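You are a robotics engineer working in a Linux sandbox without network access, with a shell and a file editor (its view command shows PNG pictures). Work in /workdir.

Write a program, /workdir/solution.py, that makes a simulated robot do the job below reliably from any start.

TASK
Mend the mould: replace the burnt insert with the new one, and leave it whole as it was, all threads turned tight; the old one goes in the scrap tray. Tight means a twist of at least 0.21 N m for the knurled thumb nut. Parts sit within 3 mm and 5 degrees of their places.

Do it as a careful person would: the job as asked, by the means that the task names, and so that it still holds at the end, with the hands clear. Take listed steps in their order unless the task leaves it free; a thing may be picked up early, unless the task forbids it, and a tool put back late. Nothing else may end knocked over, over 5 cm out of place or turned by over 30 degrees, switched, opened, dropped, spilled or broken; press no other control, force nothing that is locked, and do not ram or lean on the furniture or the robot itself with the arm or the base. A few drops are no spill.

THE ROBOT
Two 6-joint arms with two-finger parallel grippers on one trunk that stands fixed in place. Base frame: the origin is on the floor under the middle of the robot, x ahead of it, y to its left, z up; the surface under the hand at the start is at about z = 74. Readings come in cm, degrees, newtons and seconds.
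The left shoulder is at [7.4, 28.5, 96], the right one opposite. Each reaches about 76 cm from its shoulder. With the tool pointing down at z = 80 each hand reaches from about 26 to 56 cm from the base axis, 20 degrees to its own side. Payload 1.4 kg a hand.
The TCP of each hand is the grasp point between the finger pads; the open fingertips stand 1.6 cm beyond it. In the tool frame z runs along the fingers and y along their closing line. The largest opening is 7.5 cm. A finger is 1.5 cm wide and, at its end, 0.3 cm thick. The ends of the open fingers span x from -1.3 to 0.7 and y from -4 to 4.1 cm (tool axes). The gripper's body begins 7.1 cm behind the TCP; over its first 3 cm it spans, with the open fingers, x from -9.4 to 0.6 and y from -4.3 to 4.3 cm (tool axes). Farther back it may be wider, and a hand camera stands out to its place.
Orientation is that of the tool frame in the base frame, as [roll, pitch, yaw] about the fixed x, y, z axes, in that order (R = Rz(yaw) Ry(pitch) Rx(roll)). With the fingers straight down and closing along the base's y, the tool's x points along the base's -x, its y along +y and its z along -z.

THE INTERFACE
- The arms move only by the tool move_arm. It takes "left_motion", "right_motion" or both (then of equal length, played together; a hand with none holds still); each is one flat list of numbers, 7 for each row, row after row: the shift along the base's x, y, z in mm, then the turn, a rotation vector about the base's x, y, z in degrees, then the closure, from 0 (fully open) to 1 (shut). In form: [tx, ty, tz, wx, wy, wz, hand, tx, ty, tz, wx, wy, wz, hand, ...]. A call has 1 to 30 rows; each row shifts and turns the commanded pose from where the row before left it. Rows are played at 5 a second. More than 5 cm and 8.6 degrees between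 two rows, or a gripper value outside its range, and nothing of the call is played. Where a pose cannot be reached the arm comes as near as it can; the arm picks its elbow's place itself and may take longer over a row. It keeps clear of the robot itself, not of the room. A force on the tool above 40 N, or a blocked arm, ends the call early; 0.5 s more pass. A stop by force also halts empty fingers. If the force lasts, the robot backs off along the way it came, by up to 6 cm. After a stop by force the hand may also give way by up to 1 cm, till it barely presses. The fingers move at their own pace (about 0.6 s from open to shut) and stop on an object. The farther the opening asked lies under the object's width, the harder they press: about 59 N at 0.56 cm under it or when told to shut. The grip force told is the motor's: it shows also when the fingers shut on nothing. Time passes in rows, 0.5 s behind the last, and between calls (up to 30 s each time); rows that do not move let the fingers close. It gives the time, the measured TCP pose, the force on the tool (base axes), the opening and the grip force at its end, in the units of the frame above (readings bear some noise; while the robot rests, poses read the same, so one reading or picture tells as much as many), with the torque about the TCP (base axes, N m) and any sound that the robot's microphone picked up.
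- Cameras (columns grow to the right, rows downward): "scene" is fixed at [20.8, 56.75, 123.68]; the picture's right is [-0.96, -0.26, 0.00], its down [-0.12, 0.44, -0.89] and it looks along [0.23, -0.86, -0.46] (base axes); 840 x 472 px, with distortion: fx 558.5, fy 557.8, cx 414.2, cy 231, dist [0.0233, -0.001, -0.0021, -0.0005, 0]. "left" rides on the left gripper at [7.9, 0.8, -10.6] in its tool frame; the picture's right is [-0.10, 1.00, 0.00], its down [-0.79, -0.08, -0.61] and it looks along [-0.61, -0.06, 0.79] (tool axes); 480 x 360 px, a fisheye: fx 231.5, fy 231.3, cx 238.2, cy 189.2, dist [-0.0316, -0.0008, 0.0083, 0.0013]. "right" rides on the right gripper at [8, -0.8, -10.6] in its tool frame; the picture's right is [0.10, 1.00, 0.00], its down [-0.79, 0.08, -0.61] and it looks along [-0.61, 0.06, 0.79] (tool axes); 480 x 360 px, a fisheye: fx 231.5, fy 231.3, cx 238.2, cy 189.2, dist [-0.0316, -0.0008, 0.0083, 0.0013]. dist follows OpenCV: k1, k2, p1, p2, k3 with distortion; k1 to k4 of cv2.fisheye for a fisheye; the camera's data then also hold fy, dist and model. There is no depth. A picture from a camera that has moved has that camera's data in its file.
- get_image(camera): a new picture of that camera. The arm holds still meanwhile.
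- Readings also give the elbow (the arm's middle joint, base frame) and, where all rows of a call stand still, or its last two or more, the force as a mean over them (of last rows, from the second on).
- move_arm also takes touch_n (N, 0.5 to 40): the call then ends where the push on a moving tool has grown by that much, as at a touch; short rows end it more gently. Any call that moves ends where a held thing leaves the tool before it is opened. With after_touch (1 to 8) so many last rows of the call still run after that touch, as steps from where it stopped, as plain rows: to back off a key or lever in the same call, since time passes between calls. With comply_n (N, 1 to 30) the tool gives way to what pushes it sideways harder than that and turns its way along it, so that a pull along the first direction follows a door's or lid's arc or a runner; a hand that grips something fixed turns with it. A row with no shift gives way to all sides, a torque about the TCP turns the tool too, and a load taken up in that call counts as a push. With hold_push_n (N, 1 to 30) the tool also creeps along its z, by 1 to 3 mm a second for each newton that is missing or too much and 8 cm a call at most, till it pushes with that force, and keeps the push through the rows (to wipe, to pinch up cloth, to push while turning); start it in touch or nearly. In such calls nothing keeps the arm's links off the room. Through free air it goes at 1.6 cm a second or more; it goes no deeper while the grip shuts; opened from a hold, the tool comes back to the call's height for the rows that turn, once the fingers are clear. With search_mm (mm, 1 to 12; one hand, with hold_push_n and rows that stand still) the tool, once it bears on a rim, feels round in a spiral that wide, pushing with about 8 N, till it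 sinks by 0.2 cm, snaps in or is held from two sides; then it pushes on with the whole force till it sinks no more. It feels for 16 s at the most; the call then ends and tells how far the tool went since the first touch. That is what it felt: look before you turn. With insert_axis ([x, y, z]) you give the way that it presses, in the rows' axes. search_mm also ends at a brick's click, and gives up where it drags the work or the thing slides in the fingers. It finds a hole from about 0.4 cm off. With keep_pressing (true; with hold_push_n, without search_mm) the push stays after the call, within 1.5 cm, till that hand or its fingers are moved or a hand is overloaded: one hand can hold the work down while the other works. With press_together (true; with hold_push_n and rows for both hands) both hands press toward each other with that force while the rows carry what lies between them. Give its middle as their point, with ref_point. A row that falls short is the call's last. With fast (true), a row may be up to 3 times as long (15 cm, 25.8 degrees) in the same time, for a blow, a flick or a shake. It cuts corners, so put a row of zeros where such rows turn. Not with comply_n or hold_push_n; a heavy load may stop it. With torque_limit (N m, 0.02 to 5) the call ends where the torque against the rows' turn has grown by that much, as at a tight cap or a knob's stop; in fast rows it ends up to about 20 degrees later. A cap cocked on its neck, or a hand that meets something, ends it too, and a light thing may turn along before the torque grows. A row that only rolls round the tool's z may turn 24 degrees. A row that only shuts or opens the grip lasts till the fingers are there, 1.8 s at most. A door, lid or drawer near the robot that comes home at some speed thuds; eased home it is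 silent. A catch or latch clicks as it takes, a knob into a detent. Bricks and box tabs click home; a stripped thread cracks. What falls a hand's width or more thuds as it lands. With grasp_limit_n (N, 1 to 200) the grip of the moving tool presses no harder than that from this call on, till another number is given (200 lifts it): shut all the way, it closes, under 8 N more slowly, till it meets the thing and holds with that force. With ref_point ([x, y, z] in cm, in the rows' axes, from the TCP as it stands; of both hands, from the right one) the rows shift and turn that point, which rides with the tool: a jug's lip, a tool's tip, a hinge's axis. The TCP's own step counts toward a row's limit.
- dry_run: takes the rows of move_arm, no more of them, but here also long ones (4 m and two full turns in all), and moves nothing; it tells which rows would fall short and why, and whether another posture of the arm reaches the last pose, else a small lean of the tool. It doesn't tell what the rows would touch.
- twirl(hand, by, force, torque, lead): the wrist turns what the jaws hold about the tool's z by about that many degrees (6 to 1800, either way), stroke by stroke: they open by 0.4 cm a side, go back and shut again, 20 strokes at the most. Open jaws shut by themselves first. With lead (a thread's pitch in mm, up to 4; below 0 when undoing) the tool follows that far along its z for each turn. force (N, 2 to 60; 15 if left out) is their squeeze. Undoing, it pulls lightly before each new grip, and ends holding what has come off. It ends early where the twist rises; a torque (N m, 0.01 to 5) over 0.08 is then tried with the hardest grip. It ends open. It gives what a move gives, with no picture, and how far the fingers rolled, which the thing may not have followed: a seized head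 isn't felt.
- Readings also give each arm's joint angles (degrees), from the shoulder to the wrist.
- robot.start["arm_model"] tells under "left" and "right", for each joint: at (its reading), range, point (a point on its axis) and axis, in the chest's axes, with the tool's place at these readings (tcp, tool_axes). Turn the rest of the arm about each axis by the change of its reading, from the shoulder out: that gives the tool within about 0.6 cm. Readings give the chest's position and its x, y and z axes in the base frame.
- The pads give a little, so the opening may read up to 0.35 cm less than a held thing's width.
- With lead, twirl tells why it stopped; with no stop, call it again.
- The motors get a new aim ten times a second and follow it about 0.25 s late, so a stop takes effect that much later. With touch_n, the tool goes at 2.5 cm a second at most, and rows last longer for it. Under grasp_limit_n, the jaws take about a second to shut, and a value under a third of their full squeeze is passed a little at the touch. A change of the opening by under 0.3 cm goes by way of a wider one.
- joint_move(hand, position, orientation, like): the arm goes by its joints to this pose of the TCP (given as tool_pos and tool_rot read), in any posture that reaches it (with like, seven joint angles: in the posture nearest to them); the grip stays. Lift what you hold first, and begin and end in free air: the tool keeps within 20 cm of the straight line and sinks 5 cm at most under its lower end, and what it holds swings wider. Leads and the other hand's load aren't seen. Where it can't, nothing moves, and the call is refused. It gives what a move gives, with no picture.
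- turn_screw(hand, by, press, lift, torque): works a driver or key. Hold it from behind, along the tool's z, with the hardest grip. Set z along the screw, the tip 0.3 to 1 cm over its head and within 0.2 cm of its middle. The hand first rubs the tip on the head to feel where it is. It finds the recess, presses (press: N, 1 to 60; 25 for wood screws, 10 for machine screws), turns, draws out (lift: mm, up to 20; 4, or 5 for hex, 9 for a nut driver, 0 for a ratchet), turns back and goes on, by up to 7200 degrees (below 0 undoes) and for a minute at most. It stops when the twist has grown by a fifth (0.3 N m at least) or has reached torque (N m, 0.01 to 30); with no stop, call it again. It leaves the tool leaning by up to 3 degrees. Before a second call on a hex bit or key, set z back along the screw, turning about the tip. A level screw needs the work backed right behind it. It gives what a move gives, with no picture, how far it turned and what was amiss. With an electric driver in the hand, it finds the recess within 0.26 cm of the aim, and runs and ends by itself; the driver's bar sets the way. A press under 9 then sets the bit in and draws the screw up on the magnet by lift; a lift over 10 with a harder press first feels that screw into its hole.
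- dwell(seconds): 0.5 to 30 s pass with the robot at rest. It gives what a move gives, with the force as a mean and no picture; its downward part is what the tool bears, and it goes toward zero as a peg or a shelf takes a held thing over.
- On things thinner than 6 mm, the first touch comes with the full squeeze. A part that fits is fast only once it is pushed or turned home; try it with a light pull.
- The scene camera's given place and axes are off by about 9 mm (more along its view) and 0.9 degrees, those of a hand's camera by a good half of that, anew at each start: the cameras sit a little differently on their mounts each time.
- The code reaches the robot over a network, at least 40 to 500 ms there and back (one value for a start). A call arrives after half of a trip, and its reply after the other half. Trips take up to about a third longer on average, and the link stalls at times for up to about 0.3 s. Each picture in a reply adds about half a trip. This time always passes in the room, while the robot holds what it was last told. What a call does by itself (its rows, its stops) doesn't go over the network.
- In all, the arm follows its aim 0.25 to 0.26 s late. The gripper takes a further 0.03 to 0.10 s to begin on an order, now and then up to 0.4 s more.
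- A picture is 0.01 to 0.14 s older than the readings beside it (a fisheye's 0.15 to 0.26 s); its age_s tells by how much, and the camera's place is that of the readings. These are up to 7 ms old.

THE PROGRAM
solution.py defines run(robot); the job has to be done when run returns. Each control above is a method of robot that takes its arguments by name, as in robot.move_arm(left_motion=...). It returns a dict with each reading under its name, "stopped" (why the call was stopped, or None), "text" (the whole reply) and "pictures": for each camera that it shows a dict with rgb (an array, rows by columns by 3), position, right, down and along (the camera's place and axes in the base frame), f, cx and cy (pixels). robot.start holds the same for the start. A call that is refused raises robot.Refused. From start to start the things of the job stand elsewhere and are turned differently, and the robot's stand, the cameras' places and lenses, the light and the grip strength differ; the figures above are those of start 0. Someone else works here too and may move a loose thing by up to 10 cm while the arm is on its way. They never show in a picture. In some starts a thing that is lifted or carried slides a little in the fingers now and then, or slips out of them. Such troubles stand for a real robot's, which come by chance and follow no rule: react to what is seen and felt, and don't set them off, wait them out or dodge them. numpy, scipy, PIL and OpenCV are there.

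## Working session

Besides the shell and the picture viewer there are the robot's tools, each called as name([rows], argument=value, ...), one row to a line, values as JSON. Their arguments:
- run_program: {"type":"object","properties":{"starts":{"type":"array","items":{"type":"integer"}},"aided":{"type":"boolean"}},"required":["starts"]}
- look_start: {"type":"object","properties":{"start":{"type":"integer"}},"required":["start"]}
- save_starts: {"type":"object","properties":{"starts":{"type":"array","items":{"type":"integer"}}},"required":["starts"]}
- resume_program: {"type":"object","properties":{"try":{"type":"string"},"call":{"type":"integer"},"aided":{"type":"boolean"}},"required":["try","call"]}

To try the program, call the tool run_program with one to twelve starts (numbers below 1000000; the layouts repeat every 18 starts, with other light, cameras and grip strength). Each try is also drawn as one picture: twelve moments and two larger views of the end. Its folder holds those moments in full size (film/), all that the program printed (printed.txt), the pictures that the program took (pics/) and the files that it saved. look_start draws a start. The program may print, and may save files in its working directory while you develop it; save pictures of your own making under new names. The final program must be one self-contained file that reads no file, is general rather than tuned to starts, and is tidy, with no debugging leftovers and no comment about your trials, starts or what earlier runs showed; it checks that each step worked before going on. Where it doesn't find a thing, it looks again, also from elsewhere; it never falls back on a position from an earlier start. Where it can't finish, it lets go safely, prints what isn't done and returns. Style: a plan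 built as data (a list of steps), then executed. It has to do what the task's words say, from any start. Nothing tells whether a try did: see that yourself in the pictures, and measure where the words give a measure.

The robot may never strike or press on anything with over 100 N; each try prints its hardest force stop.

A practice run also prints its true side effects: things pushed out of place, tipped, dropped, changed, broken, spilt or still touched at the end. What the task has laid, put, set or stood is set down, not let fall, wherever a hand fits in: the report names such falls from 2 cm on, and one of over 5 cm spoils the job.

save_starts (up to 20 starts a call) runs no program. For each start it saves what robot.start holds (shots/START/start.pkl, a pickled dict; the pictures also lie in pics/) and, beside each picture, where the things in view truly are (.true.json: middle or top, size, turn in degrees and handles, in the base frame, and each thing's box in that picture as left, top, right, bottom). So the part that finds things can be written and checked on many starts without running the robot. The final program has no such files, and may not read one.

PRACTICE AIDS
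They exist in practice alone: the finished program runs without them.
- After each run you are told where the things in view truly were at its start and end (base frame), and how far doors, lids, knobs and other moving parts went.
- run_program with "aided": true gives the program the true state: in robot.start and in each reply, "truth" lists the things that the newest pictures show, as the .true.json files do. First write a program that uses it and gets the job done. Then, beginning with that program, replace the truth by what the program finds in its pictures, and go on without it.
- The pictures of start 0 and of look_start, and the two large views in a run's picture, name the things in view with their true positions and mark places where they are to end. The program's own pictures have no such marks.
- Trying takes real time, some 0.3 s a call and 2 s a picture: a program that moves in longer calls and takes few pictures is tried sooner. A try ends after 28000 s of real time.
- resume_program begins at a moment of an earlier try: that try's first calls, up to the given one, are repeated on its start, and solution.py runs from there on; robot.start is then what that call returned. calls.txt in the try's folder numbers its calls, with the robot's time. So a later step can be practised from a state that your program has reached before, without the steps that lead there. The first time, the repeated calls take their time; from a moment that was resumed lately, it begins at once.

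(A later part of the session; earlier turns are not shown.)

```bash
cd /workdir/dev && cat src/10_geometry.py src/20_vision.py src/30_shapes.py
```

```text
"""Mend the strap mould: change its burnt insert for the spare and close it up again.

The cameras on the hands find the parts by their colours and outlines. The mould, which is fixed,
serves as the reference that corrects the arms' readings. Units are cm, degrees and N m.
"""
import itertools
from collections import namedtuple

import cv2
import numpy as np
from scipy.spatial.transform import Rotation

# ---------------------------------------------------------------- geometry
# A pose is a 4 x 4 matrix, a step is a shift and a rotation vector. Most helpers take stacks.

RAD = np.pi / 180


def rot(vector):
    vector = np.asarray(vector, float)
    return Rotation.from_rotvec(vector.reshape(-1, 3), degrees=True).as_matrix().reshape(vector.shape + (3,))


def rotvec(matrix):
    return Rotation.from_matrix(matrix.reshape(-1, 3, 3)).as_rotvec(degrees=True).reshape(matrix.shape[:-1])


def flipped(matrix):
    return np.swapaxes(matrix, -1, -2)


def pose(place=(0, 0, 0), axes=np.eye(3)):
    place = np.asarray(place, float)
    result = np.zeros(np.broadcast_shapes(place.shape[:-1], axes.shape[:-2]) + (4, 4))
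    result[..., :3, :3], result[..., :3, 3], result[..., 3, 3] = axes, place, 1
    return result


def shift(x=0.0, y=0.0, z=0.0):
    return pose(np.stack(np.broadcast_arrays(x, y, z), -1))


def turn(axis, degrees):
    return pose(axes=rot(np.multiply.outer(degrees, np.eye(3)[axis])))


def spin(degrees):
    return turn(2, degrees)


def inverse(frame):
    axes = flipped(frame[..., :3, :3])
    return pose(-(axes @ frame[..., :3, 3:])[..., 0], axes)


def apply(frame, points):
    moved_points = np.atleast_2d(points) @ flipped(frame[..., :3, :3]) + frame[..., None, :3, 3]
    return moved_points if np.ndim(points) > 1 else moved_points[..., 0, :]


def nudged(frame, step):
    """The frame shifted by step[:3] and turned about its own origin by step[3:], in outer axes."""
    step = np.asarray(step, float)
    return pose(frame[..., :3, 3] + step[..., :3], rot(step[..., 3:]) @ frame[..., :3, :3])


def gap(frame, goal):
    """The step that takes frame to goal."""
    return np.concatenate([goal[..., :3, 3] - frame[..., :3, 3],
                           rotvec(goal[..., :3, :3] @ flipped(frame[..., :3, :3]))], -1)


def heading(frame):
    """The direction of a frame, by its y axis."""
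    return np.degrees(np.arctan2(-frame[..., 0, 1], frame[..., 1, 1]))


def lean(frame):
    return np.degrees(np.arccos(np.clip(frame[..., 2, 2], -1, 1)))


def direction(points):
    """The direction in which points stretch farthest, from 0 to 180 degrees."""
    x, y = np.linalg.eigh(np.cov(points[:, :2].T))[1][:, 1]
    return np.degrees(np.arctan2(y, x)) % 180


def wrap(degrees):
    return (degrees + 180) % 360 - 180


def norm(vector):
    return np.linalg.norm(vector, axis=-1)


def grid(*axes):
    return np.array(list(itertools.product(*axes)), float)


def span(half, step):
    count = int(round(half / step))
    return np.arange(-count, count + 1) * step


def combined(first, second):
    """Every pose of the first stack times every pose of the second."""
    return (np.reshape(first, (-1, 1, 4, 4)) @ np.reshape(second, (1, -1, 4, 4))).reshape(-1, 4, 4)


def hand_down(yaw=0.0, tilt=0.0):
    """Tool pose with the fingers down, the camera behind them as seen along yaw, and the
    wrist leaning towards the camera by tilt."""
    return spin(yaw) @ turn(1, -np.asarray(tilt, float)) @ np.diag([-1.0, 1.0, -1.0, 1.0])
# ---------------------------------------------------------------- pictures and edge fitting


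def line(start, end, count, margin=0.1):
    """Edge samples, one row each: a point and the edge's direction."""
    start, end = np.array(start, float), np.array(end, float)
    share = np.linspace(margin, 1 - margin, count)[:, None] if count > 1 else 0.5
    points = np.atleast_2d(start + (end - start) * share)
    return np.c_[points, np.tile((end - start) / norm(end - start), (count, 1))]


def circle(centre, radius, count):
    angle = np.arange(count) * 2 * np.pi / count
    cos, sin, zero = np.cos(angle), np.sin(angle), np.zeros(count)
    return np.c_[np.c_[cos, sin, zero] * radius + centre, -sin, cos, zero]


def rectangle(x0, x1, y0, y1, z, along_x, along_y):
    corners = [(x0, y0, z), (x1, y0, z), (x1, y1, z), (x0, y1, z)]
    counts = (along_x, along_y) * 2
    return np.vstack([line(corners[i], corners[(i + 1) % 4], counts[i]) for i in range(4)])


def moved(frame, edges):
    return np.concatenate([apply(frame, edges[:, :3]), edges[:, 3:6] @ flipped(frame[..., :3, :3])], -1)


def behind(points, eye, boxes):
    """Which points are hidden from the eye by boxes (x0, x1, y0, y1, z0, z1)."""
    boxes = np.array(boxes, float)
    way = eye - points
    way = np.where(np.abs(way) < 1e-9, 1e-9, way)[:, None]
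    low = (boxes[None, :, 0::2] + 0.03 - points[:, None]) / way
    high = (boxes[None, :, 1::2] - 0.03 - points[:, None]) / way
    enter, leave = np.minimum(low, high).max(2), np.maximum(low, high).min(2)
    return ((enter < leave) & (leave > 0) & (enter < 1)).any(1)


def widened(mask, margin):
    """A mask grown by margin pixels, or shrunk if that is below 0."""
    disc = cv2.getStructuringElement(cv2.MORPH_ELLIPSE, (2 * abs(margin) + 1,) * 2)
    return (cv2.dilate if margin > 0 else cv2.erode)(mask.astype(np.uint8), disc) > 0


def tones(rgb):
    """How warm, how cold and how light each pixel is."""
    red, green, blue = np.moveaxis(np.log(cv2.GaussianBlur(rgb, (0, 0), 0.8) + 4), -1, 0)
    return np.dstack([red - green, blue - green, green])


def colour_masks(rgb, table_tone):
    """Which pixels show which material, judged against the tone of the table top in that camera."""
    warm, cold, light = np.moveaxis(tones(rgb) - table_tone, -1, 0)
    table = (np.abs(warm) < 0.07) & (np.abs(cold) < 0.08) & (light > -0.8)
    light -= np.median(light[table]) if table.sum() > 2000 else 0
    masks = {"table": table, "red": warm > 0.55, "blue": (cold > 0.45) & (warm < -0.25),
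             "brass": (cold < -0.12) & (warm < 0.3)}
    plain = ~np.any(list(masks.values()), 0)
    return {**masks, "steel": plain & (light > -1.0) & (cold > 0.05), "soot": plain & (light < -0.45)}


class View:
    """One picture with its lens, its place in the world and the pixels that show the room."""

    def __init__(self, picture):
        self.rgb = np.asarray(picture["rgb"]).astype(np.float32)
        u, _, vt = np.linalg.svd(np.c_[picture["right"], picture["down"], picture["along"]])
        self.eye = pose(picture["position"], u @ vt)
        self.focal = np.array([picture["f"], picture.get("fy", picture["f"])], float)
        self.centre = np.array([picture["cx"], picture["cy"]], float)
        self.lens = np.r_[picture.get("dist", []), np.zeros(5)][:5]
        self.fisheye = picture.get("model") == "fisheye"
        height, width = self.rgb.shape[:2]
        self.free = np.zeros((height, width), bool)
        self.free[3:-3, 3:-3] = True
        if self.fisheye:
            rows, columns = np.mgrid[:height, :width]
            radius = np.hypot(columns - self.centre[0], rows - self.centre[1])
            self.free &= radius < np.percentile(radius[self.rgb.max(2) > 20], 99.9) - 6
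        self.slopes, self.colours = {}, {}
        self.sure = self.hold_seen = False

    def project(self, points):
        """Pixels of points given in the camera's axes."""
        x, y, z = np.moveaxis(points, -1, 0)
        k = self.lens
        if self.fisheye:
            radius = np.hypot(x, y) + 1e-9
            angle = np.arctan2(radius, z)
            a2 = np.minimum(angle * angle, 2.0)
            scale = angle * (1 + a2 * (k[0] + a2 * (k[1] + a2 * (k[2] + a2 * k[3])))) / radius
            flat = x * scale, y * scale
        else:
            x, y = x / np.maximum(z, 1e-3), y / np.maximum(z, 1e-3)
            r2 = np.minimum(x * x + y * y, 2.0)
            scale = 1 + r2 * (k[0] + r2 * (k[1] + r2 * k[4]))
            flat = (x * scale + 2 * k[2] * x * y + k[3] * (r2 + 2 * x * x),
                    y * scale + k[2] * (r2 + 2 * y * y) + 2 * k[3] * x * y)
        return np.stack(flat, -1) * self.focal + self.centre

    def pixels(self, points):
        return self.project(apply(inverse(self.eye), points))

    def on_level(self, at, z):
        """The points at height z that pixels show."""
        rays = np.c_[(at - self.centre) / self.focal, np.ones(len(at))]
        if self.fisheye:
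            angle = norm(rays[:, :2]) + 1e-9
            angle_seen = angle.copy()
            for _ in range(5):
                angle = angle_seen / np.polyval([*self.lens[3::-1], 1], np.minimum(angle ** 2, 2.0))
            rays = np.c_[rays[:, :2] * (np.sin(angle) / angle_seen)[:, None], np.cos(angle)]
        rays = rays @ self.eye[:3, :3].T
        return self.eye[:3, 3] + rays * ((z - self.eye[2, 3]) / np.minimum(rays[:, 2], -0.05))[:, None]

    def trace(self, edges):
        """Pixels and unit normals of edge samples given in the world."""
        at = self.pixels(edges[..., :3])
        along = self.pixels(edges[..., :3] + 0.01 * edges[..., 3:6]) - at
        along /= np.linalg.norm(along, axis=-1, keepdims=True) + 1e-12
        return at, np.stack([along[..., 1], -along[..., 0]], -1)

    def lookup(self, image, at):
        limit = np.array(image.shape[1::-1]) - 1
        whole = np.clip(np.round(at), 0, limit).astype(int)
        return image[whole[..., 1], whole[..., 0]]

    def shows(self, at):
        return self.lookup(self.free, at)

    def tone_at(self, points):
        at = self.pixels(points)
        return np.median(self.lookup(tones(self.rgb), at)[self.shows(at)], 0)

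    def cover(self, pieces, margin=0):
        """The pixels of convex pieces, each given by world points."""
        mask = np.zeros(self.free.shape, np.uint8)
        for piece in pieces:
            cv2.fillConvexPoly(mask, cv2.convexHull(np.round(self.pixels(piece)).clip(-2000, 2000).astype(np.int32)), 1)
        return widened(mask, margin)

    def slope(self, blur):
        if blur not in self.slopes:
            soft = cv2.GaussianBlur(np.sqrt(self.rgb + 16) * 20, (0, 0), blur)
            self.slopes[blur] = [cv2.Sobel(soft, -1, *order) * blur / 8 for order in ((1, 0), (0, 1))]
        return self.slopes[blur]

    def support(self, edges, blur, signed=False):
        """How well whole sets of edge samples (sets x samples x 6) lie on edges of the picture."""
        scores = []
        for part in np.array_split(edges, 1 + edges[..., 0].size // 200000):
            at, normal = self.trace(part)
            dx, dy = (self.lookup(image, at) for image in self.slope(blur))
            across = dx * normal[..., :1] + dy * normal[..., 1:]
            if signed:
                value = np.tanh(across.mean(-1) / 25)
            else:
                along = dx * normal[..., 1:] - dy * normal[..., :1]
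                excess = np.linalg.norm(across, axis=-1) - np.linalg.norm(along, axis=-1)
                value = np.tanh(np.maximum(excess, 0) / 20)
            seen = self.shows(at)
            scores.append((value * seen).sum(-1) / (seen.sum(-1) + 0.15 * seen.shape[-1]))
        return np.concatenate(scores)

    def nearest_edges(self, at, normal, reach, signed=False):
        """Distance along each normal to the picture's edge there, and that edge's strength."""
        steps = np.arange(-reach - 1, reach + 1.01, 0.5)
        along = np.c_[-normal[:, 1], normal[:, 0]]
        profile = 0
        for side in (-1, 0, 1):
            spots = (at[:, None] + steps[None, :, None] * normal[:, None] + side * along[:, None])
            profile = profile + cv2.remap(self.rgb, spots.astype(np.float32), None, cv2.INTER_CUBIC) / 3
        change = profile[:, 2:] - profile[:, :-2]
        change = change.mean(2) * 1.7 if signed else np.linalg.norm(change, axis=2)
        inner = change[:, 1:-1]
        peaks = (inner >= change[:, 2:]) & (inner > change[:, :-2]) & (inner > 0)
        merit = np.sqrt(np.abs(inner)) * peaks * np.exp(-(steps[2:-2] / reach) ** 2)
        best, rows = merit.argmax(1) + 1, np.arange(len(at))
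        before, peak, after = (change[rows, best + k] for k in (-1, 0, 1))
        offset = steps[1:-1][best] + 0.25 * (before - after) / np.minimum(before - 2 * peak + after, -1e-6)
        return offset, peak * (merit.max(1) > 0)


class Fit:
    """A pose found in pictures: share is the part of the visible edge samples that agree with it."""

    def __init__(self, frame, share=0.0, count=0, spread=None):
        self.pose, self.share, self.count = frame, share, count
        self.spread = np.eye(6) * 1e4 if spread is None else spread
        self.merit = count * (2 - 1 / share) if share else -np.inf


def fit_edges(sights, start, prior, sigma, reaches=(4, 3, 2, 1.5), signed=False):
    """Pose of a body that lays its edges on those of the pictures.

    sights lists (view, function of the body's pose that gives the visible edge samples in
    body axes); prior and sigma say where the pose is expected and how surely.
    """
    frame, stiff = start, np.diag(1 / np.array(sigma, float) ** 2)
    for reach in reaches:
        matches, visible = [], 0
        for view, edges_of in sights:
            edges = edges_of(frame)
            at, normal = view.trace(moved(frame, edges))
            seen = view.shows(at)
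            if seen.any():
                offset, strength = view.nearest_edges(at[seen], normal[seen], reach, signed)
                found = strength > 6
                goal = at[seen] + offset[:, None] * normal[seen]
                matches.append((view, edges[seen][found, :3], goal[found], normal[seen][found]))
                visible += seen.sum()
        if sum(len(match[1]) for match in matches) < 8:
            return Fit(start)

        def misses(trial):
            return np.concatenate([((view.pixels(apply(trial, points)) - goal) * normal).sum(1)
                                   for view, points, goal, normal in matches])

        for _ in range(3):
            miss = misses(frame)
            slopes = np.array([(misses(trial) - miss) / 1e-3 for trial in nudged(frame, np.eye(6) * 1e-3)]).T
            weight = 1 / (1 + (miss / (0.3 * reach)) ** 2) / 0.6 ** 2
            information = slopes.T @ (slopes * weight[:, None]) + stiff
            pull = stiff @ gap(frame, prior) - slopes.T @ (miss * weight)
            frame = nudged(frame, np.linalg.solve(information, pull))
    count = int((np.abs(misses(frame)) < 0.8).sum())
    return Fit(frame, count / visible, count, np.linalg.inv(information))


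def best_poses(view, edges, poses, blur, keep, signed=False):
    """The few poses under which the edge samples get most support, unlike one another,
    each with that support."""
    if not len(edges):
        return []
    placed = moved(poses, edges)
    support, chosen = view.support(placed, blur, signed), []
    for index in np.argsort(-support)[:60 * keep]:
        at = view.pixels(placed[index, :, :3])
        if all(norm(at - other).mean() > 2.5 * blur for other, _ in chosen):
            chosen.append((at, index))
        if len(chosen) == keep:
            break
    return [(support[index], poses[index]) for _, index in chosen]
# ---------------------------------------------------------------- shapes of the parts and the hand
# Each part's origin lies in the middle of its underside, z up. The mould's y runs along its
# bar; an insert's x points from its body to its heel. Heights count from the table.

TABLE_Z, FULL_OPENING, PLAY = 74.0, 7.5, 1.5
SEAT_Z, BLOCK_Z, BAR_Z, NUT_Z, STUD_TIP_Z = 2.0, 4.0, 4.27, 5.07, 6.12
STUD_Y, POCKET_X, POCKET_Y = 12.8, 3.1, 7.5
NUT_RADIUS, NUT_HEIGHT, NUT_COLLAR = 1.42, 2.11, 0.76
PITCH, THREAD_LENGTH = 0.125, 0.76
PINCH, ALL_ROUND = shift(0.15, 0, -0.85), np.arange(-180, 180, 6)


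class Shape:
    """Edges that show in pictures and boxes that fill the body. rounds are cylinders about its z,
    each as radius, bottom and top."""

    def __init__(self, edges, boxes, rounds=()):
        self.edges, self.boxes, self.rounds = np.vstack(edges), np.array(boxes, float), rounds
        self.pieces = np.array([grid(x, y, box[4:]) for box in self.boxes
                                for x in self.cuts(*box[:2]) for y in self.cuts(*box[2:4])])
        self.points = np.unique(self.pieces.reshape(-1, 3), axis=0)
        self.middle = (self.points.min(0) + self.points.max(0)) / 2
        self.extent = np.ptp(self.points, axis=0)
        inside = grid(*[(0.12, 0.5, 0.88)] * 3)
        self.filling = np.vstack([piece[0] + inside * (piece[-1] - piece[0]) for piece in self.pieces])

    @staticmethod
    def cuts(low, high):
        marks = np.linspace(low, high, int(np.ceil((high - low) / 4)) + 1)
        return list(zip(marks, marks[1:]))

    def visible(self, frame, eye, others=()):
        """Edge samples that neither the body nor the other things hide from the eye."""
        edges, own_eye = self.edges, apply(inverse(frame), eye)
        for radius, bottom, top in self.rounds:
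            if norm(own_eye[:2]) > max(0.3 * norm(own_eye), radius):
                for side in (-1, 1):
                    angle = np.arctan2(own_eye[1], own_eye[0]) + side * np.arccos(radius / norm(own_eye[:2]))
                    x, y = radius * np.cos(angle), radius * np.sin(angle)
                    edges = np.vstack([edges, line((x, y, bottom), (x, y, top), int(3 * (top - bottom)), 0.2)])
        edges = edges[~behind(edges[:, :3], own_eye, self.boxes)]
        return edges[~hidden(apply(frame, edges[:, :3]), eye, others)]

    def grounded(self, frames, level=TABLE_Z):
        """The frames, raised or lowered so that the body's lowest point is at a level."""
        return shift(z=level - apply(frames, self.points)[..., 2].min(-1)) @ frames


class Part(Shape):
    """A shape that is handled.

    weight is in N, widths are those between jaws that close along its x, y and z, and alike are
    the turns that leave it as it is. grips are tool poses for when it stands upright; odd_grips
    (a stack for each closing line) serve when it has fallen. falls are the ways it may then lie,
    and stages those in which it can be let go to get it upright again, the best first.
    """

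    def __init__(self, shape, weight, widths, alike, grips, odd_grips, falls, stages):
        super().__init__(*shape)
        self.weight, self.widths, self.alike = weight, widths, spin(np.array(alike, float))
        self.grips, self.odd_grips, self.falls, self.stages = grips, odd_grips, falls, stages

    def widths_in(self, grip):
        """The least and the most that the jaws may find; a body taken askew turns between them."""
        closing = np.abs(grip[:3, 1])
        if closing.max() > 0.995:
            return (self.widths[closing.argmax()],) * 2
        return min(self.widths), np.ptp(self.edges[:, :3] @ grip[:3, 1])

    def opening(self, grip):
        least, most = self.widths_in(grip)
        return most + (PLAY if least == most else PLAY / 2)

    def pinches(self, frame):
        """Grips from above on the body's middle as it lies at frame: a stack for each closing line."""
        x, y, z = apply(frame, self.middle)
        stacks = [inverse(frame) @ grips_round((x, y, max(z, TABLE_Z + 1.1)), [yaw], span(30, 10) + 10)
                  for yaw in heading(frame) + np.arange(0, 360, 15)]
        return [grips for grips in stacks if self.opening(grips[0]) < FULL_OPENING]


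def hidden(points, eye, things):
    """Which points of the world the things hide from the eye."""
    result = np.zeros(len(points), bool)
    for thing in things:
        back = inverse(thing.pose)
        result |= behind(apply(back, points), apply(back, eye), thing.shape.boxes)
    return result


def grips_round(centre, yaws, tilts, distance=0.0):
    """Tool poses that pinch a part at some distance from a centre, coming from many directions."""
    return shift(*centre) @ hand_down(*grid(yaws, tilts).T) @ shift(z=-distance) @ PINCH


def tipped(*turns):
    """Poses turned by each (x, y) in degrees: first about y, then about x."""
    about_x, about_y = np.array(turns, float).T
    return turn(0, about_x) @ turn(1, about_y)


def insert_shape(marks):
    edges = [rectangle(-2.3, 1.3, -1.61, 1.61, 4.0, 6, 6), line((2.3, -1.6, 2.27), (2.3, 1.6, 2.27), 5),
             rectangle(-2.3, 2.3, -1.6, 1.6, 0.0, 4, 3)]
    for y in (-1.6, 1.6):
        edges += [line((1.3, y, 2.27), (2.3, y, 2.27), 2, 0.3), line((-2.3, y, 0), (-2.3, y, 4), 4, 0.15),
                  line((1.3, y, 2.27), (1.3, y, 4), 2, 0.3), line((2.3, y, 0), (2.3, y, 2.27), 2, 0.3)]
    if marks:
        edges += [circle((-1.19, 0, 4.0), 0.57, 10), rectangle(-0.21, 0.9, -1.19, 1.19, 4.0, 1, 4)]
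    boxes = [(-2.3, 1.3, -1.6, 1.6, 0, 4.0), (1.2, 2.3, -1.6, 1.6, 0, 2.27)]
    ways = np.array([(1, 0), (-1, 0), (0, 1), (0, -1)])
    return Part((edges, boxes), 3.9, (4.6, 3.2, 4.0), [0],
                grips_round((-0.45, 0, 2.0), (0, 180), np.arange(-16, 45, 6), 1.2),
                [grips_round((-0.45, 0, 2.0), (0, 180), ALL_ROUND, 0.8), grips_round((0, 0, 1.5), (90, -90), ALL_ROUND)],
                tipped(*90 * ways, (180, 0)),
                [tipped((0, 0)), tipped(*10 * ways), tipped(*20 * ways), tipped(*28 * ways), tipped(*90 * ways), tipped(*108 * ways)])


def mould_shape():
    edges = [rectangle(-7.4, 7.4, -15.18, 15.18, 1.95, 14, 28), rectangle(-5.89, 5.89, -11.2, 11.2, BLOCK_Z, 14, 22)]
    boxes = [(-7.4, 7.4, -15.18, 15.18, 0, 1.95), (-5.89, 5.89, -11.2, 11.2, 0, BLOCK_Z), (7.4, 9.6, -9, 9, 0, 1.7)]
    for end in (-1, 1):
        edges.append(line((-2, end * 14.77, BAR_Z), (2, end * 14.77, BAR_Z), 4))
        boxes += [(-2, 2, *sorted((end * 11.2, end * 14.77)), 0, BAR_Z),
                  (-0.4, 0.4, end * STUD_Y - 0.4, end * STUD_Y + 0.4, 0, STUD_TIP_Z)]
        for side in (-1, 1):
            edges += [circle((side * 5.8, end * 13.5, 2.56), 0.22, 6),
                      line((side * 2, end * 11.2, BAR_Z), (side * 2, end * 14.77, BAR_Z), 4)]
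    return Shape(edges, boxes)


def nut_shape():
    edges = [circle((0, 0, NUT_HEIGHT), NUT_RADIUS, 32), circle((0, 0, NUT_HEIGHT), 0.43, 12),
             circle((0, 0, NUT_COLLAR), NUT_RADIUS, 32), circle((0, 0, 0), 0.8, 14), circle((0, 0, 0), 0.43, 8)]
    boxes = [(-x, x, -y, y, NUT_COLLAR, NUT_HEIGHT) for x, y in ((1.36, 0.5), (1.03, 1.03), (0.5, 1.36))]
    boxes += [(-x, x, -y, y, 0, NUT_COLLAR) for x, y in ((0.72, 0.4), (0.4, 0.72))]
    rounds = [(NUT_RADIUS, NUT_COLLAR, NUT_HEIGHT), (0.8, 0, NUT_COLLAR)]
    return Part((edges, boxes, rounds), 0.7, (2.8, 2.8, NUT_HEIGHT), wrap(np.arange(0, 360, 15)),
                grips_round((0, 0, NUT_HEIGHT - 0.65), [0], (10, 15, 20, 25, 30)),
                [np.vstack([grips_round((0, 0, z), [0], ALL_ROUND) for z in (1.45, 0.95)])],
                tipped((0, 47), (0, 90), (0, 135), (0, 180)),
                [tipped((0, 0))] + [tipped((0, angle), (0, -angle)) for angle in (10, 18, 90, 104)])


def bar_shape():
    edges = [rectangle(-1.65, 1.65, -14.6, 14.6, 0.8, 8, 26), rectangle(-1.65, 1.65, -14.6, 14.6, 0, 6, 16),
             rectangle(-0.58, 0.58, -8.44, 8.44, 4.0, 7, 16)]
    for end in (-1, 1):
        edges += [line((-0.58, end * 8.44, 0.8), (0.58, end * 8.44, 0.8), 7), circle((0, end * STUD_Y, 0.8), 0.5, 10)]
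        edges += [line((x, end * 8.44, 0.8), (x, end * 8.44, 4.0), 3, 0.25) for x in (-0.58, 0.58)]
    boxes = [(-1.65, 1.65, -14.6, 14.6, 0, 0.8), (-0.58, 0.58, -8.44, 8.44, 0, 4.0)]
    flange = shift(-1.45, 0, 0.4) @ turn(1, -90) @ grips_round((0, 0, 0), (90, -90), (0, 10))
    return Part((edges, boxes), 3.9, (1.16, 29.2, 0.8), (0, 180),
                grips_round((0, 0, 2.95), (90, -90), (-4, 2, 8, 14, 20)),
                [grips_round((0, 0, 2.95), (90, -90), np.arange(-16, 33, 8)), flange],
                tipped(*grid((0, 7, -7), (0, 25, -25, 50, -50, 80, -80, 108, -108))),
                [tipped((0, 0))] + [tipped((0, angle), (0, -angle)) for angle in (25, 35, 43)])


def tray_shape():
    sides = [moved(spin(angle), line((-6, 6, z), (6, 6, z), 12, 0.14)) for angle in (0, 90, 180, 270) for z in (0.2, 3)]
    return Shape(sides, [(-6, 6, -6, 6, 0, 0.4), (-6, -5.7, -6, 6, 0, 3), (5.7, 6, -6, 6, 0, 3),
                         (-6, 6, -6, -5.7, 0, 3), (-6, 6, 5.7, 6, 0, 3)])


MOULD, BAR, NUT, TRAY = mould_shape(), bar_shape(), nut_shape(), tray_shape()
INSERT, BURNT = insert_shape(True), insert_shape(False)
TUMBLES = combined(tipped(*grid(range(0, 90, 15), [0]), *grid([0], range(15, 90, 15))),
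                   pose(axes=Rotation.create_group("O").as_matrix()))
BAR_ENDS = grid([0], (-14, 14), [0.8])
HOSE_NIPPLES = np.array([grid((7.4, 9.8), (y - 1.2, y + 1.2), (0, 2)) for y in (-6, 6)])
POCKETS = [shift(side * POCKET_X, row * POCKET_Y, SEAT_Z) @ spin(0 if side < 0 else 180)
           for side in (-1, 1) for row in (-1, 0, 1)]
STAND = Shape([np.zeros((0, 6))], [(-10, 17, -46, 46, 0, 14)])
HAND_CORNERS = np.vstack([grid([0], (-4, 4), [1.6]), grid((-9.4, 0.7), (-4.4, 4.4), (-6, -14)),
                          grid([10.7], (-2.2, 2.2), [-9.8])])

# Outlines of the right hand's shut fingers in tool axes: the side that the finger opens to,
# the corners, and the samples between them. The left hand is the mirror image.
FINGER_OUTLINES = [
    (-1, [(0.34, -2.52, -6.43), (0.61, -2.36, -5.01), (0.67, -0.72, -1.23), (0.60, -0.26, 1.53),
          (0.58, -0.02, 1.71), (-0.71, 0.06, 1.38), (-4.35, -0.15, -2.93)], [6, 10, 8, 1, 3, 14]),
    (1, [(-4.40, 0.17, -3.11), (-0.68, 0.01, 1.46), (0.59, 0.06, 1.60), (0.63, 0.30, 1.55),
         (0.65, 0.78, -1.17), (0.66, 2.53, -5.39), (0.62, 2.55, -5.90)], [14, 3, 1, 8, 10, 3]),
    (-1, [(0.66, 1.0, -6.36), (0.68, 3.2, -6.37)], [8]),
]
FINGER_PIECES = [
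    [(0.65, 0, 1.6), (0.65, 0.3, 1.6), (-0.7, 0, 1.5), (-0.7, 0.3, 1.5),
     (0.65, 0, -1.2), (0.65, 0.78, -1.2), (-2.9, 0, -1.2), (-2.9, 0.4, -1.2)],
    [(0.65, 0, -1.2), (0.65, 0.78, -1.2), (-2.9, 0, -1.2), (0.65, 2.55, -5.2),
     (-7.0, 0, -5.4), (0.65, 0, -7.2), (0.65, 2.55, -7.2), (-7.0, 2.55, -7.2)],
]


def finger_edges(side, width):
    edges = []
    for way, corners, counts in FINGER_OUTLINES:
        corners = np.array(corners) + (0, way * width / 2, 0)
        for start, end, count in zip(corners, corners[1:], counts):
            edges.append(line(start, end, count, 0.15 if count > 3 else 0.3))
    edges = np.vstack(edges if width > 7 else edges[:-1])
    return edges * (1, -1, 1, -1, 1, -1) if side == "left" else edges


def gripper_pieces(side, width):
    """Convex pieces, as points in tool axes, that cover what the hand's camera sees of the hand."""
    mirror = (1, -1 if side == "left" else 1, 1)
    pieces = [(np.array(piece) + (0, width / 2, 0)) * (1, way, 1) for piece in FINGER_PIECES for way in (-1, 1)]
    pieces.append(grid((0.7, -1), np.linspace(-2.5, 3.7, 5) - width / 2, (-6.35, -8)))
    pieces += [grid((0.7, -4), (y, y + 2.2), (-7.5, -12)) for y in (-4.4, -2.2, 0, 2.2)]
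    return [piece * mirror for piece in pieces]


def hand_points(width):
    """Points in tool axes that cover the fingers, the gripper's body, the wrist and the camera."""
    near = [(0.65, 0.3, 1.6), (0.65, 0.8, -1.2), (0.65, 2.5, -5.3)]
    far = [(0.65, 0.3, 1.6), (-0.7, 0.3, 1.5), (-4.4, 0.5, -3.0), (-9.4, 0.5, -5.6)]
    finger = np.vstack([np.linspace(a, b, 6) for edge in (near, far) for a, b in zip(edge, edge[1:])])
    finger = np.vstack([finger + (0, width / 2, 0), finger[-18:-6] * (1, 0, 1) + (0, width / 2, 0)])
    body = grid(np.linspace(-9.4, 0.7, 5), np.linspace(-4.4, 4.4, 5), [-7.0])
    wrist = np.vstack([circle((-3.8, 0, z), 7.7, 10)[:, :3] for z in (-13, -20, -28)])
    camera = grid((7.2, 9, 10.7), (-2.2, 0, 2.2), [-9.8])
    return np.vstack([finger, finger * (1, -1, 1), body, wrist, camera])


def find_camera_mount(side, shots):
    """The camera's pose in tool axes, from pictures (view, jaw opening) of the fingers.
    Each view comes with its eye at the nominal mount."""
    nominal = shots[0][0].eye
    for view, _ in shots:
        view.eye = np.eye(4)
    guess = inverse(nominal)
    steps = grid(*[span(1.2, 0.15)] * 3, [0], [0], [0])
    view, width = shots[0]
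    start = best_poses(view, finger_edges(side, width), nudged(guess, steps), 1.5, 1, signed=True)[0][1]
    sights = [(view, lambda _, width=width: finger_edges(side, width)) for view, width in shots]
    fit = fit_edges(sights, start, guess, [0.5] * 3 + [0.35] * 3, signed=True)
    fit.pose = inverse(fit.pose)
    return fit
```

```bash
cd /workdir/dev && cat src/40_arm.py
```

```text
# ---------------------------------------------------------------- the arms


class Trouble(Exception):
    """A step did not work out."""


class Link:
    """The robot and its latest readings."""

    def __init__(self, robot):
        self.robot, self.reply = robot, robot.start

    def call(self, control, **arguments):
        try:
            reply = getattr(self.robot, control)(**arguments)
        except self.robot.Refused as refusal:
            raise Trouble(f"{control} was refused: {refusal}") from refusal
        if "left_tool_pos" in reply:
            self.reply = reply
        return reply

    def view(self, camera):
        return View(self.call("get_image", camera=camera)["pictures"][camera])


class Chain:
    """An arm's kinematics as its motors tell them, and the stiffness of its joints in N m a radian."""

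    STIFFNESS = np.array([80, 80, 90, 12, 12, 12])

    def __init__(self, start, side):
        model = start["arm_model"][side]
        chest = pose(start["chest position"], np.array(start["chest axes"]).T)
        self.used = [i for i, axis in enumerate(model["axis"]) if norm(axis) > 0.5]
        self.zero = np.array(model["at"])[self.used]
        self.low, self.high = (np.array(model["range"])[self.used] + (2.5, -2.5)).T
        self.low[2] = max(self.low[2], 20)  # a straighter elbow swings wide at the least change
        self.points = apply(chest, np.array(model["point"])[self.used])
        self.axes = np.array([chest[:3, :3] @ model["axis"][i] / norm(model["axis"][i]) for i in self.used])
        self.tool = chest @ pose(model["tcp"], Rotation.from_matrix(np.array(model["tool_axes"]).T).as_matrix())

    def forward(self, joints):
        """The tool's pose, and its change per degree of each joint."""
        turns = rot(self.axes * (joints - self.zero)[..., None])
        links = pose(self.points - (turns @ self.points[..., None])[..., 0], turns)
        frames = np.stack(list(itertools.accumulate(np.moveaxis(links, -3, 0), np.matmul)), -3)
        axes = (frames[..., :3, :3] @ self.axes[..., None])[..., 0]
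        points = (frames[..., :3, :3] @ self.points[..., None])[..., 0] + frames[..., :3, 3]
        tool = frames[..., -1, :, :] @ self.tool
        return tool, flipped(np.concatenate([np.cross(axes, tool[..., None, :3, 3] - points) * RAD, axes], -1))

    def yielding(self, joints, point):
        """For an upward newton at a point in tool axes: the degrees that each joint gives way,
        and the cm that this point rises."""
        tools, slopes = self.forward(joints)
        lever = np.cross(tools[:, :3, :3] @ point, (0, 0, RAD))
        rise = slopes[:, 2] + (lever[..., None] * slopes[:, 3:]).sum(1)
        give = rise / (100 * RAD ** 2 * self.STIFFNESS)
        return give, (give * rise).sum(1, keepdims=True)

    def bearing(self, frame):
        """The direction from the shoulder to a frame's origin."""
        return np.degrees(np.arctan2(frame[..., 1, 3] - self.points[0, 1], frame[..., 0, 3] - self.points[0, 0]))

    def roll(self, frame):
        return wrap(heading(frame) - self.bearing(frame))

    def solve(self, goals, seeds=None):
        """Joint angles for a stack of tool poses, or as near as the joints allow, and which poses
        they reach."""
        if seeds is None:
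            seeds = np.tile([0.0, 45, 70, 55, 90, 0], (len(goals), 1))
            seeds[:, [0, 5]] = np.c_[self.bearing(goals), self.roll(goals)] * np.sign(self.axes[[0, 5], 2])
        joints, weight = np.clip(seeds, self.low, self.high), np.array([1, 1, 1, 0.3, 0.3, 0.3])
        unsolved = np.arange(len(goals))
        for _ in range(14):
            tools, slopes = self.forward(joints[unsolved])
            miss = gap(tools, goals[unsolved]) * weight
            off = norm(miss) > 0.01
            unsolved, miss, slopes = unsolved[off], miss[off], slopes[off] * weight[:, None]
            if not off.any():
                break
            pull, now = (flipped(slopes) @ miss[..., None])[..., 0], joints[unsolved]
            movable = ~((now <= self.low) & (pull < 0) | (now >= self.high) & (pull > 0))
            slopes = slopes * movable[:, None]
            step = np.linalg.solve(flipped(slopes) @ slopes + 1e-4 * np.eye(6), (pull * movable)[..., None])[..., 0]
            step *= np.minimum(1, 25 / (np.abs(step).max(1, keepdims=True) + 1e-9))
            joints[unsolved] = np.clip(now + step, self.low, self.high)
        return joints, ~np.isin(np.arange(len(goals)), unsolved)


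class Misreading:
    """How far the tool truly lies from its reading: a Gaussian process over the arm's postures,
    learnt from sightings of the mould."""

    SMOOTH = np.diag([0.15] * 3 + [0.25] * 3) ** 2
    PLAY = np.diag([0.08, 0.14, 0.06, 0.15, 0.15, 0.2]) ** 2

    def __init__(self, chain):
        self.chain, self.seen = chain, []
        self.tilting = np.linalg.inv(chain.forward(np.array([0, 35, 80, 60, 90, 0]))[1])[:, 3:]
        self.postures = self.weights = self.trend = None

    def features(self, joints):
        """The errors that offset joints, a tilted wrist, a bent hand or a misjudged mould would give."""
        tools, slopes = self.chain.forward(joints)
        in_tool = np.zeros_like(slopes)
        in_tool[:, :3, :3], in_tool[:, 3:, 3:] = 0.1 * tools[:, :3, :3], 0.3 * tools[:, :3, :3]
        fixed = np.broadcast_to(np.diag([0.8] * 3 + [1.5] * 3), slopes.shape)
        swivel = np.c_[np.cross((0, 0, RAD), tools[:, :3, 3] - (45, 0, 0)), np.tile((0, 0, 1), (len(tools), 1))]
        return np.concatenate([slopes * 0.7, slopes @ self.tilting * 2.0, in_tool, fixed, 3 * swivel[..., None]], -1)

    def likeness(self, joints, scale):
        return np.exp(-(norm(joints[:, None] - self.postures) / scale) ** 2)

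    def learn(self, joints, error, spread):
        self.seen = [entry for entry in self.seen if norm(entry[0] - joints) > 5][-50:] + [(joints, error, spread)]
        self.postures = np.array([entry[0] for entry in self.seen])
        features = self.features(self.postures).reshape(6 * len(self.seen), -1)
        matrix = features @ features.T + np.kron(self.likeness(self.postures, 40), self.SMOOTH)
        for i, entry in enumerate(self.seen):
            matrix[6 * i:6 * i + 6, 6 * i:6 * i + 6] += entry[2] + self.PLAY
        weights = np.linalg.solve(matrix, np.concatenate([entry[1] for entry in self.seen]))
        self.weights, self.trend = weights.reshape(-1, 6), features.T @ weights

    def at(self, joints):
        if not self.seen:
            return np.zeros_like(joints)
        play = self.likeness(joints, 25)[:, -1:] * (self.PLAY @ self.weights[-1])
        return self.features(joints) @ self.trend + self.likeness(joints, 40) @ self.weights @ self.SMOOTH + play


class Arm:
    """One arm, moved in true poses.

    aim is its commanded pose, which is only roughly known while adrift, and lead is how far that
    must lie beyond what the model of its soft joints says. load is the thing in its hand;
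    first_grasp is its pose in tool axes as it was gripped, grasp as it has slid since, and hold as
    it was last seen.
    """

    def __init__(self, link, side):
        self.link, self.side = link, side
        self.outward = 1 if side == "left" else -1
        self.resting = shift(27, 36 * self.outward, TABLE_Z + 24) @ hand_down()
        self.chain = Chain(link.robot.start, side)
        self.misreading = Misreading(self.chain)
        view = View(link.robot.start["pictures"][side])
        self.mount = inverse(self.reading) @ view.eye
        self.table_tone = view.tone_at(grid(np.arange(20, 34), span(36, 1), [TABLE_Z]))
        self.aim, self.adrift, self.opening = self.reading, False, min(self.width, FULL_OPENING)
        self.shunned = []
        self.carry(None)

    def carry(self, thing, grip=PINCH):
        """Note what the fingers hold now. They have drawn it to their middle and squared it."""
        if thing:
            miss = gap(np.eye(4), inverse(thing.pose @ grip) @ self.tool)
            grip = grip @ nudged(np.eye(4), miss * (1, 0, 1, 0, 1, 0))
        self.load, self.lead = thing, np.zeros(6)
        self.hold = self.grasp = self.first_grasp = inverse(grip)

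    @property
    def slid(self):
        middle = shift(*self.load.shape.middle)
        change = gap(self.first_grasp @ middle, self.grasp @ middle)
        return norm(change[:3]) > 0.2 or norm(change[3:]) > 3.5

    @property
    def outline(self):
        """Points in tool axes that cover the hand and its load."""
        points = hand_points(max(self.opening, self.width))
        return np.vstack([points, apply(self.hold, self.load.shape.points)]) if self.load else points

    def height_over(self, goal):
        return gap(goal, self.tool @ self.hold)[2]

    def read(self, name):
        return np.array(self.link.reply[f"{self.side}_{name}"], float)

    @property
    def reading(self):
        return pose(self.read("tool_pos"), Rotation.from_euler("xyz", self.read("tool_rot"), degrees=True).as_matrix())

    @property
    def joints(self):
        return self.read("joint angles")[self.chain.used]

    @property
    def width(self):
        return float(self.read("width"))

    @property
    def twist(self):
        """The torque that the hand meets as it turns something clockwise, seen from above."""
        return self.read("wrist_torque")[2]

    @property
    def tool(self):
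        return nudged(self.reading, self.misreading.at(self.joints[None])[0])

    def strain(self, goals):
        """How near true poses take the arm to its joints' limits or to being stretched; infinite
        for those that it cannot reach. Poses at which something went wrong count as awkward too."""
        joints = self.chain.solve(goals)[0]
        joints, reached = self.chain.solve(nudged(goals, -self.misreading.at(joints)), joints)
        slack, bend = np.minimum(joints - self.chain.low, self.chain.high - joints).min(1), joints[:, 2]
        strain = np.maximum(7 - slack, 0) + np.maximum(55 - bend, 0) ** 2 / 25
        for shunned in self.shunned:
            strain += 6 * np.exp(-norm(gap(goals, shunned) / (2, 2, 2, 10, 10, 10)) ** 2)
        return np.where(reached & (slack > 0.5) & (bend > 24) & ~self.crowded(goals), strain, np.inf)

    def crowded(self, goals):
        """Which poses take the hand too near the robot's stand, its shoulder or the other arm at rest."""
        corners = apply(goals, HAND_CORNERS)
        at_stand = (corners[..., ::2] < STAND.points.max(0)[::2] + (1.2, TABLE_Z + 1.2)).all(-1).any(-1)
        at_shoulder = norm(apply(goals, self.mount[:3, 3]) - self.chain.points[1]) < 14.5
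        return at_stand | at_shoulder | (norm(goals[:, :2, 3] - self.resting[:2, 3] * (1, -1)) < 21)

    def aims(self, goals, press=0.0):
        """The commands that bring the tool with its load to true poses, or as near as the joints
        allow. With press it also pushes straight down, so that it would sink that far if it could."""
        goals = np.reshape(goals, (-1, 4, 4))
        joints = self.chain.solve(goals)[0]
        for _ in range(2):
            joints = self.chain.solve(nudged(goals, -self.misreading.at(joints)), joints)[0]
        miss = gap(nudged(self.chain.forward(joints)[0], self.misreading.at(joints)), goals)
        if norm(miss[:, :3]).max() > 8 or norm(miss[:, 3:]).max() > 25:
            raise Trouble(f"the way leads out of the {self.side} arm's reach")
        centre, weight = (self.load.shape.middle, self.load.shape.weight) if self.load else (np.zeros(3), 0)
        give, rise = self.chain.yielding(joints, apply(self.hold, centre))
        return self.feasible(nudged(self.chain.forward(joints + give * (weight - press / rise))[0], self.lead), joints)

    def feasible(self, aims, seeds):
        return self.chain.forward(self.chain.solve(aims, seeds)[0])[0]

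    def circling(self, aims, radius, rows, per_turn=4):
        """Aims on a rocking spiral that winds in from radius to nothing. It shakes the joints loose
        from their friction, and works a load into its place."""
        angle, size = np.arange(rows + 1) * 2 * np.pi / per_turn, np.linspace(radius, 0, rows + 1)
        rocking = min(5, 50 / self.load.shape.extent.max()) if self.load else 5
        x, y = size * np.cos(angle), size * np.sin(angle)
        return nudged(aims, np.c_[x, y, 0 * x, rocking * y, -rocking * x, rocking * size * np.cos(0.7 * angle)])

    def view(self):
        """A picture from the hand's camera, placed in the world, with the gripper masked out."""
        view, tool = self.link.view(self.side), self.tool
        view.eye, view.colours = tool @ self.mount, colour_masks(view.rgb, self.table_tone)
        view.rgb *= np.exp(5 - self.table_tone[2])  # the same exposure in every camera
        view.free &= ~view.cover([apply(tool, piece) for piece in gripper_pieces(self.side, self.width)], 1)
        return view

    def calibrate(self):
        """Find the camera's place on the hand from the outline of the fingers."""
        shots = []
        for width in (3.0, FULL_OPENING):
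            self.play([width])
            view = self.link.view(self.side)
            view.eye = inverse(self.reading) @ view.eye
            shots.insert(0, (view, self.width))
        fit = find_camera_mount(self.side, shots)
        if fit.share > 0.7:
            self.mount = fit.pose
        return fit.share > 0.7

    def play(self, aims, pace=3.0, twist=8.0, **options):
        """Command the aims one after the other, in rows of at most pace cm and twist degrees.
        A number among them is a new opening of the jaws. Tells why the arm stopped early, or None."""
        rows, passed = [], [self.aim]
        for aim in aims:
            if np.isscalar(aim):
                self.opening, aim = float(np.clip(aim, 0, FULL_OPENING)), passed[-1]
            way = gap(passed[-1], aim)
            for left in range(int(np.ceil(max(norm(way[:3]) / pace, norm(way[3:]) / twist, 1))), 0, -1):
                step = np.round(gap(passed[-1], aim) / left, 2)  # the robot keeps no more digits
                passed.append(nudged(passed[-1], step))
                rows.append(np.r_[step[:3] * 10, step[3:], 1 - self.opening / FULL_OPENING])
        for first in range(0, len(rows), 30):
            motion = {f"{self.side}_motion": np.concatenate(rows[first:first + 30]).tolist()}
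            reply = self.link.call("move_arm", **motion, **options)
            if reply["stopped"] or "out of reach" in reply["text"]:
                self.link.call("dwell", seconds=1.0)
                self.aim, self.adrift = self.reading, True
                return reply["stopped"] or "could not reach its goal"
            self.aim = passed[min(first + 30, len(rows))]
        return None

    def move(self, aims, pace=3.0, twist=8.0, **options):
        """Play aims where nothing should stop the arm or take its load."""
        stopped = self.play(aims, pace, twist, **options)
        if self.load and self.width < self.opening + 0.3:
            lost = self.load
            lost.pose = self.tool @ self.hold
            lost.lose()
            self.carry(None)
            raise Trouble(f"the {lost.name} slipped out of the fingers")
        if stopped:
            raise Trouble(f"the {self.side} arm {stopped}")

    def shifted(self, aim, step):
        """The aim, moved in the world by a step as far as the arm can follow."""
        return self.feasible((step @ aim)[None], self.joints[None])[0]

    def regain(self):
        """Find the commanded pose again after a stop, in free air."""
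        if self.adrift:
            self.play(self.circling(self.aim, 0.3, 10), 1.5)
            self.lead, self.adrift = np.zeros(6), False
            self.aim = self.aims(self.tool)[0]

    def settle(self, goal, within=0.1):
        """Come to a true pose in free air."""
        for _ in range(3):
            self.move(self.circling(self.aims(goal), 0.3, 10), 1.5)
            miss = gap(self.tool, goal)
            self.lead = np.clip(self.lead + 0.5 * miss, -1, 1)
            if norm(miss[:2]) < within and abs(miss[2]) < 2 * within and norm(miss[3:]) < 5 * within:
                break
```

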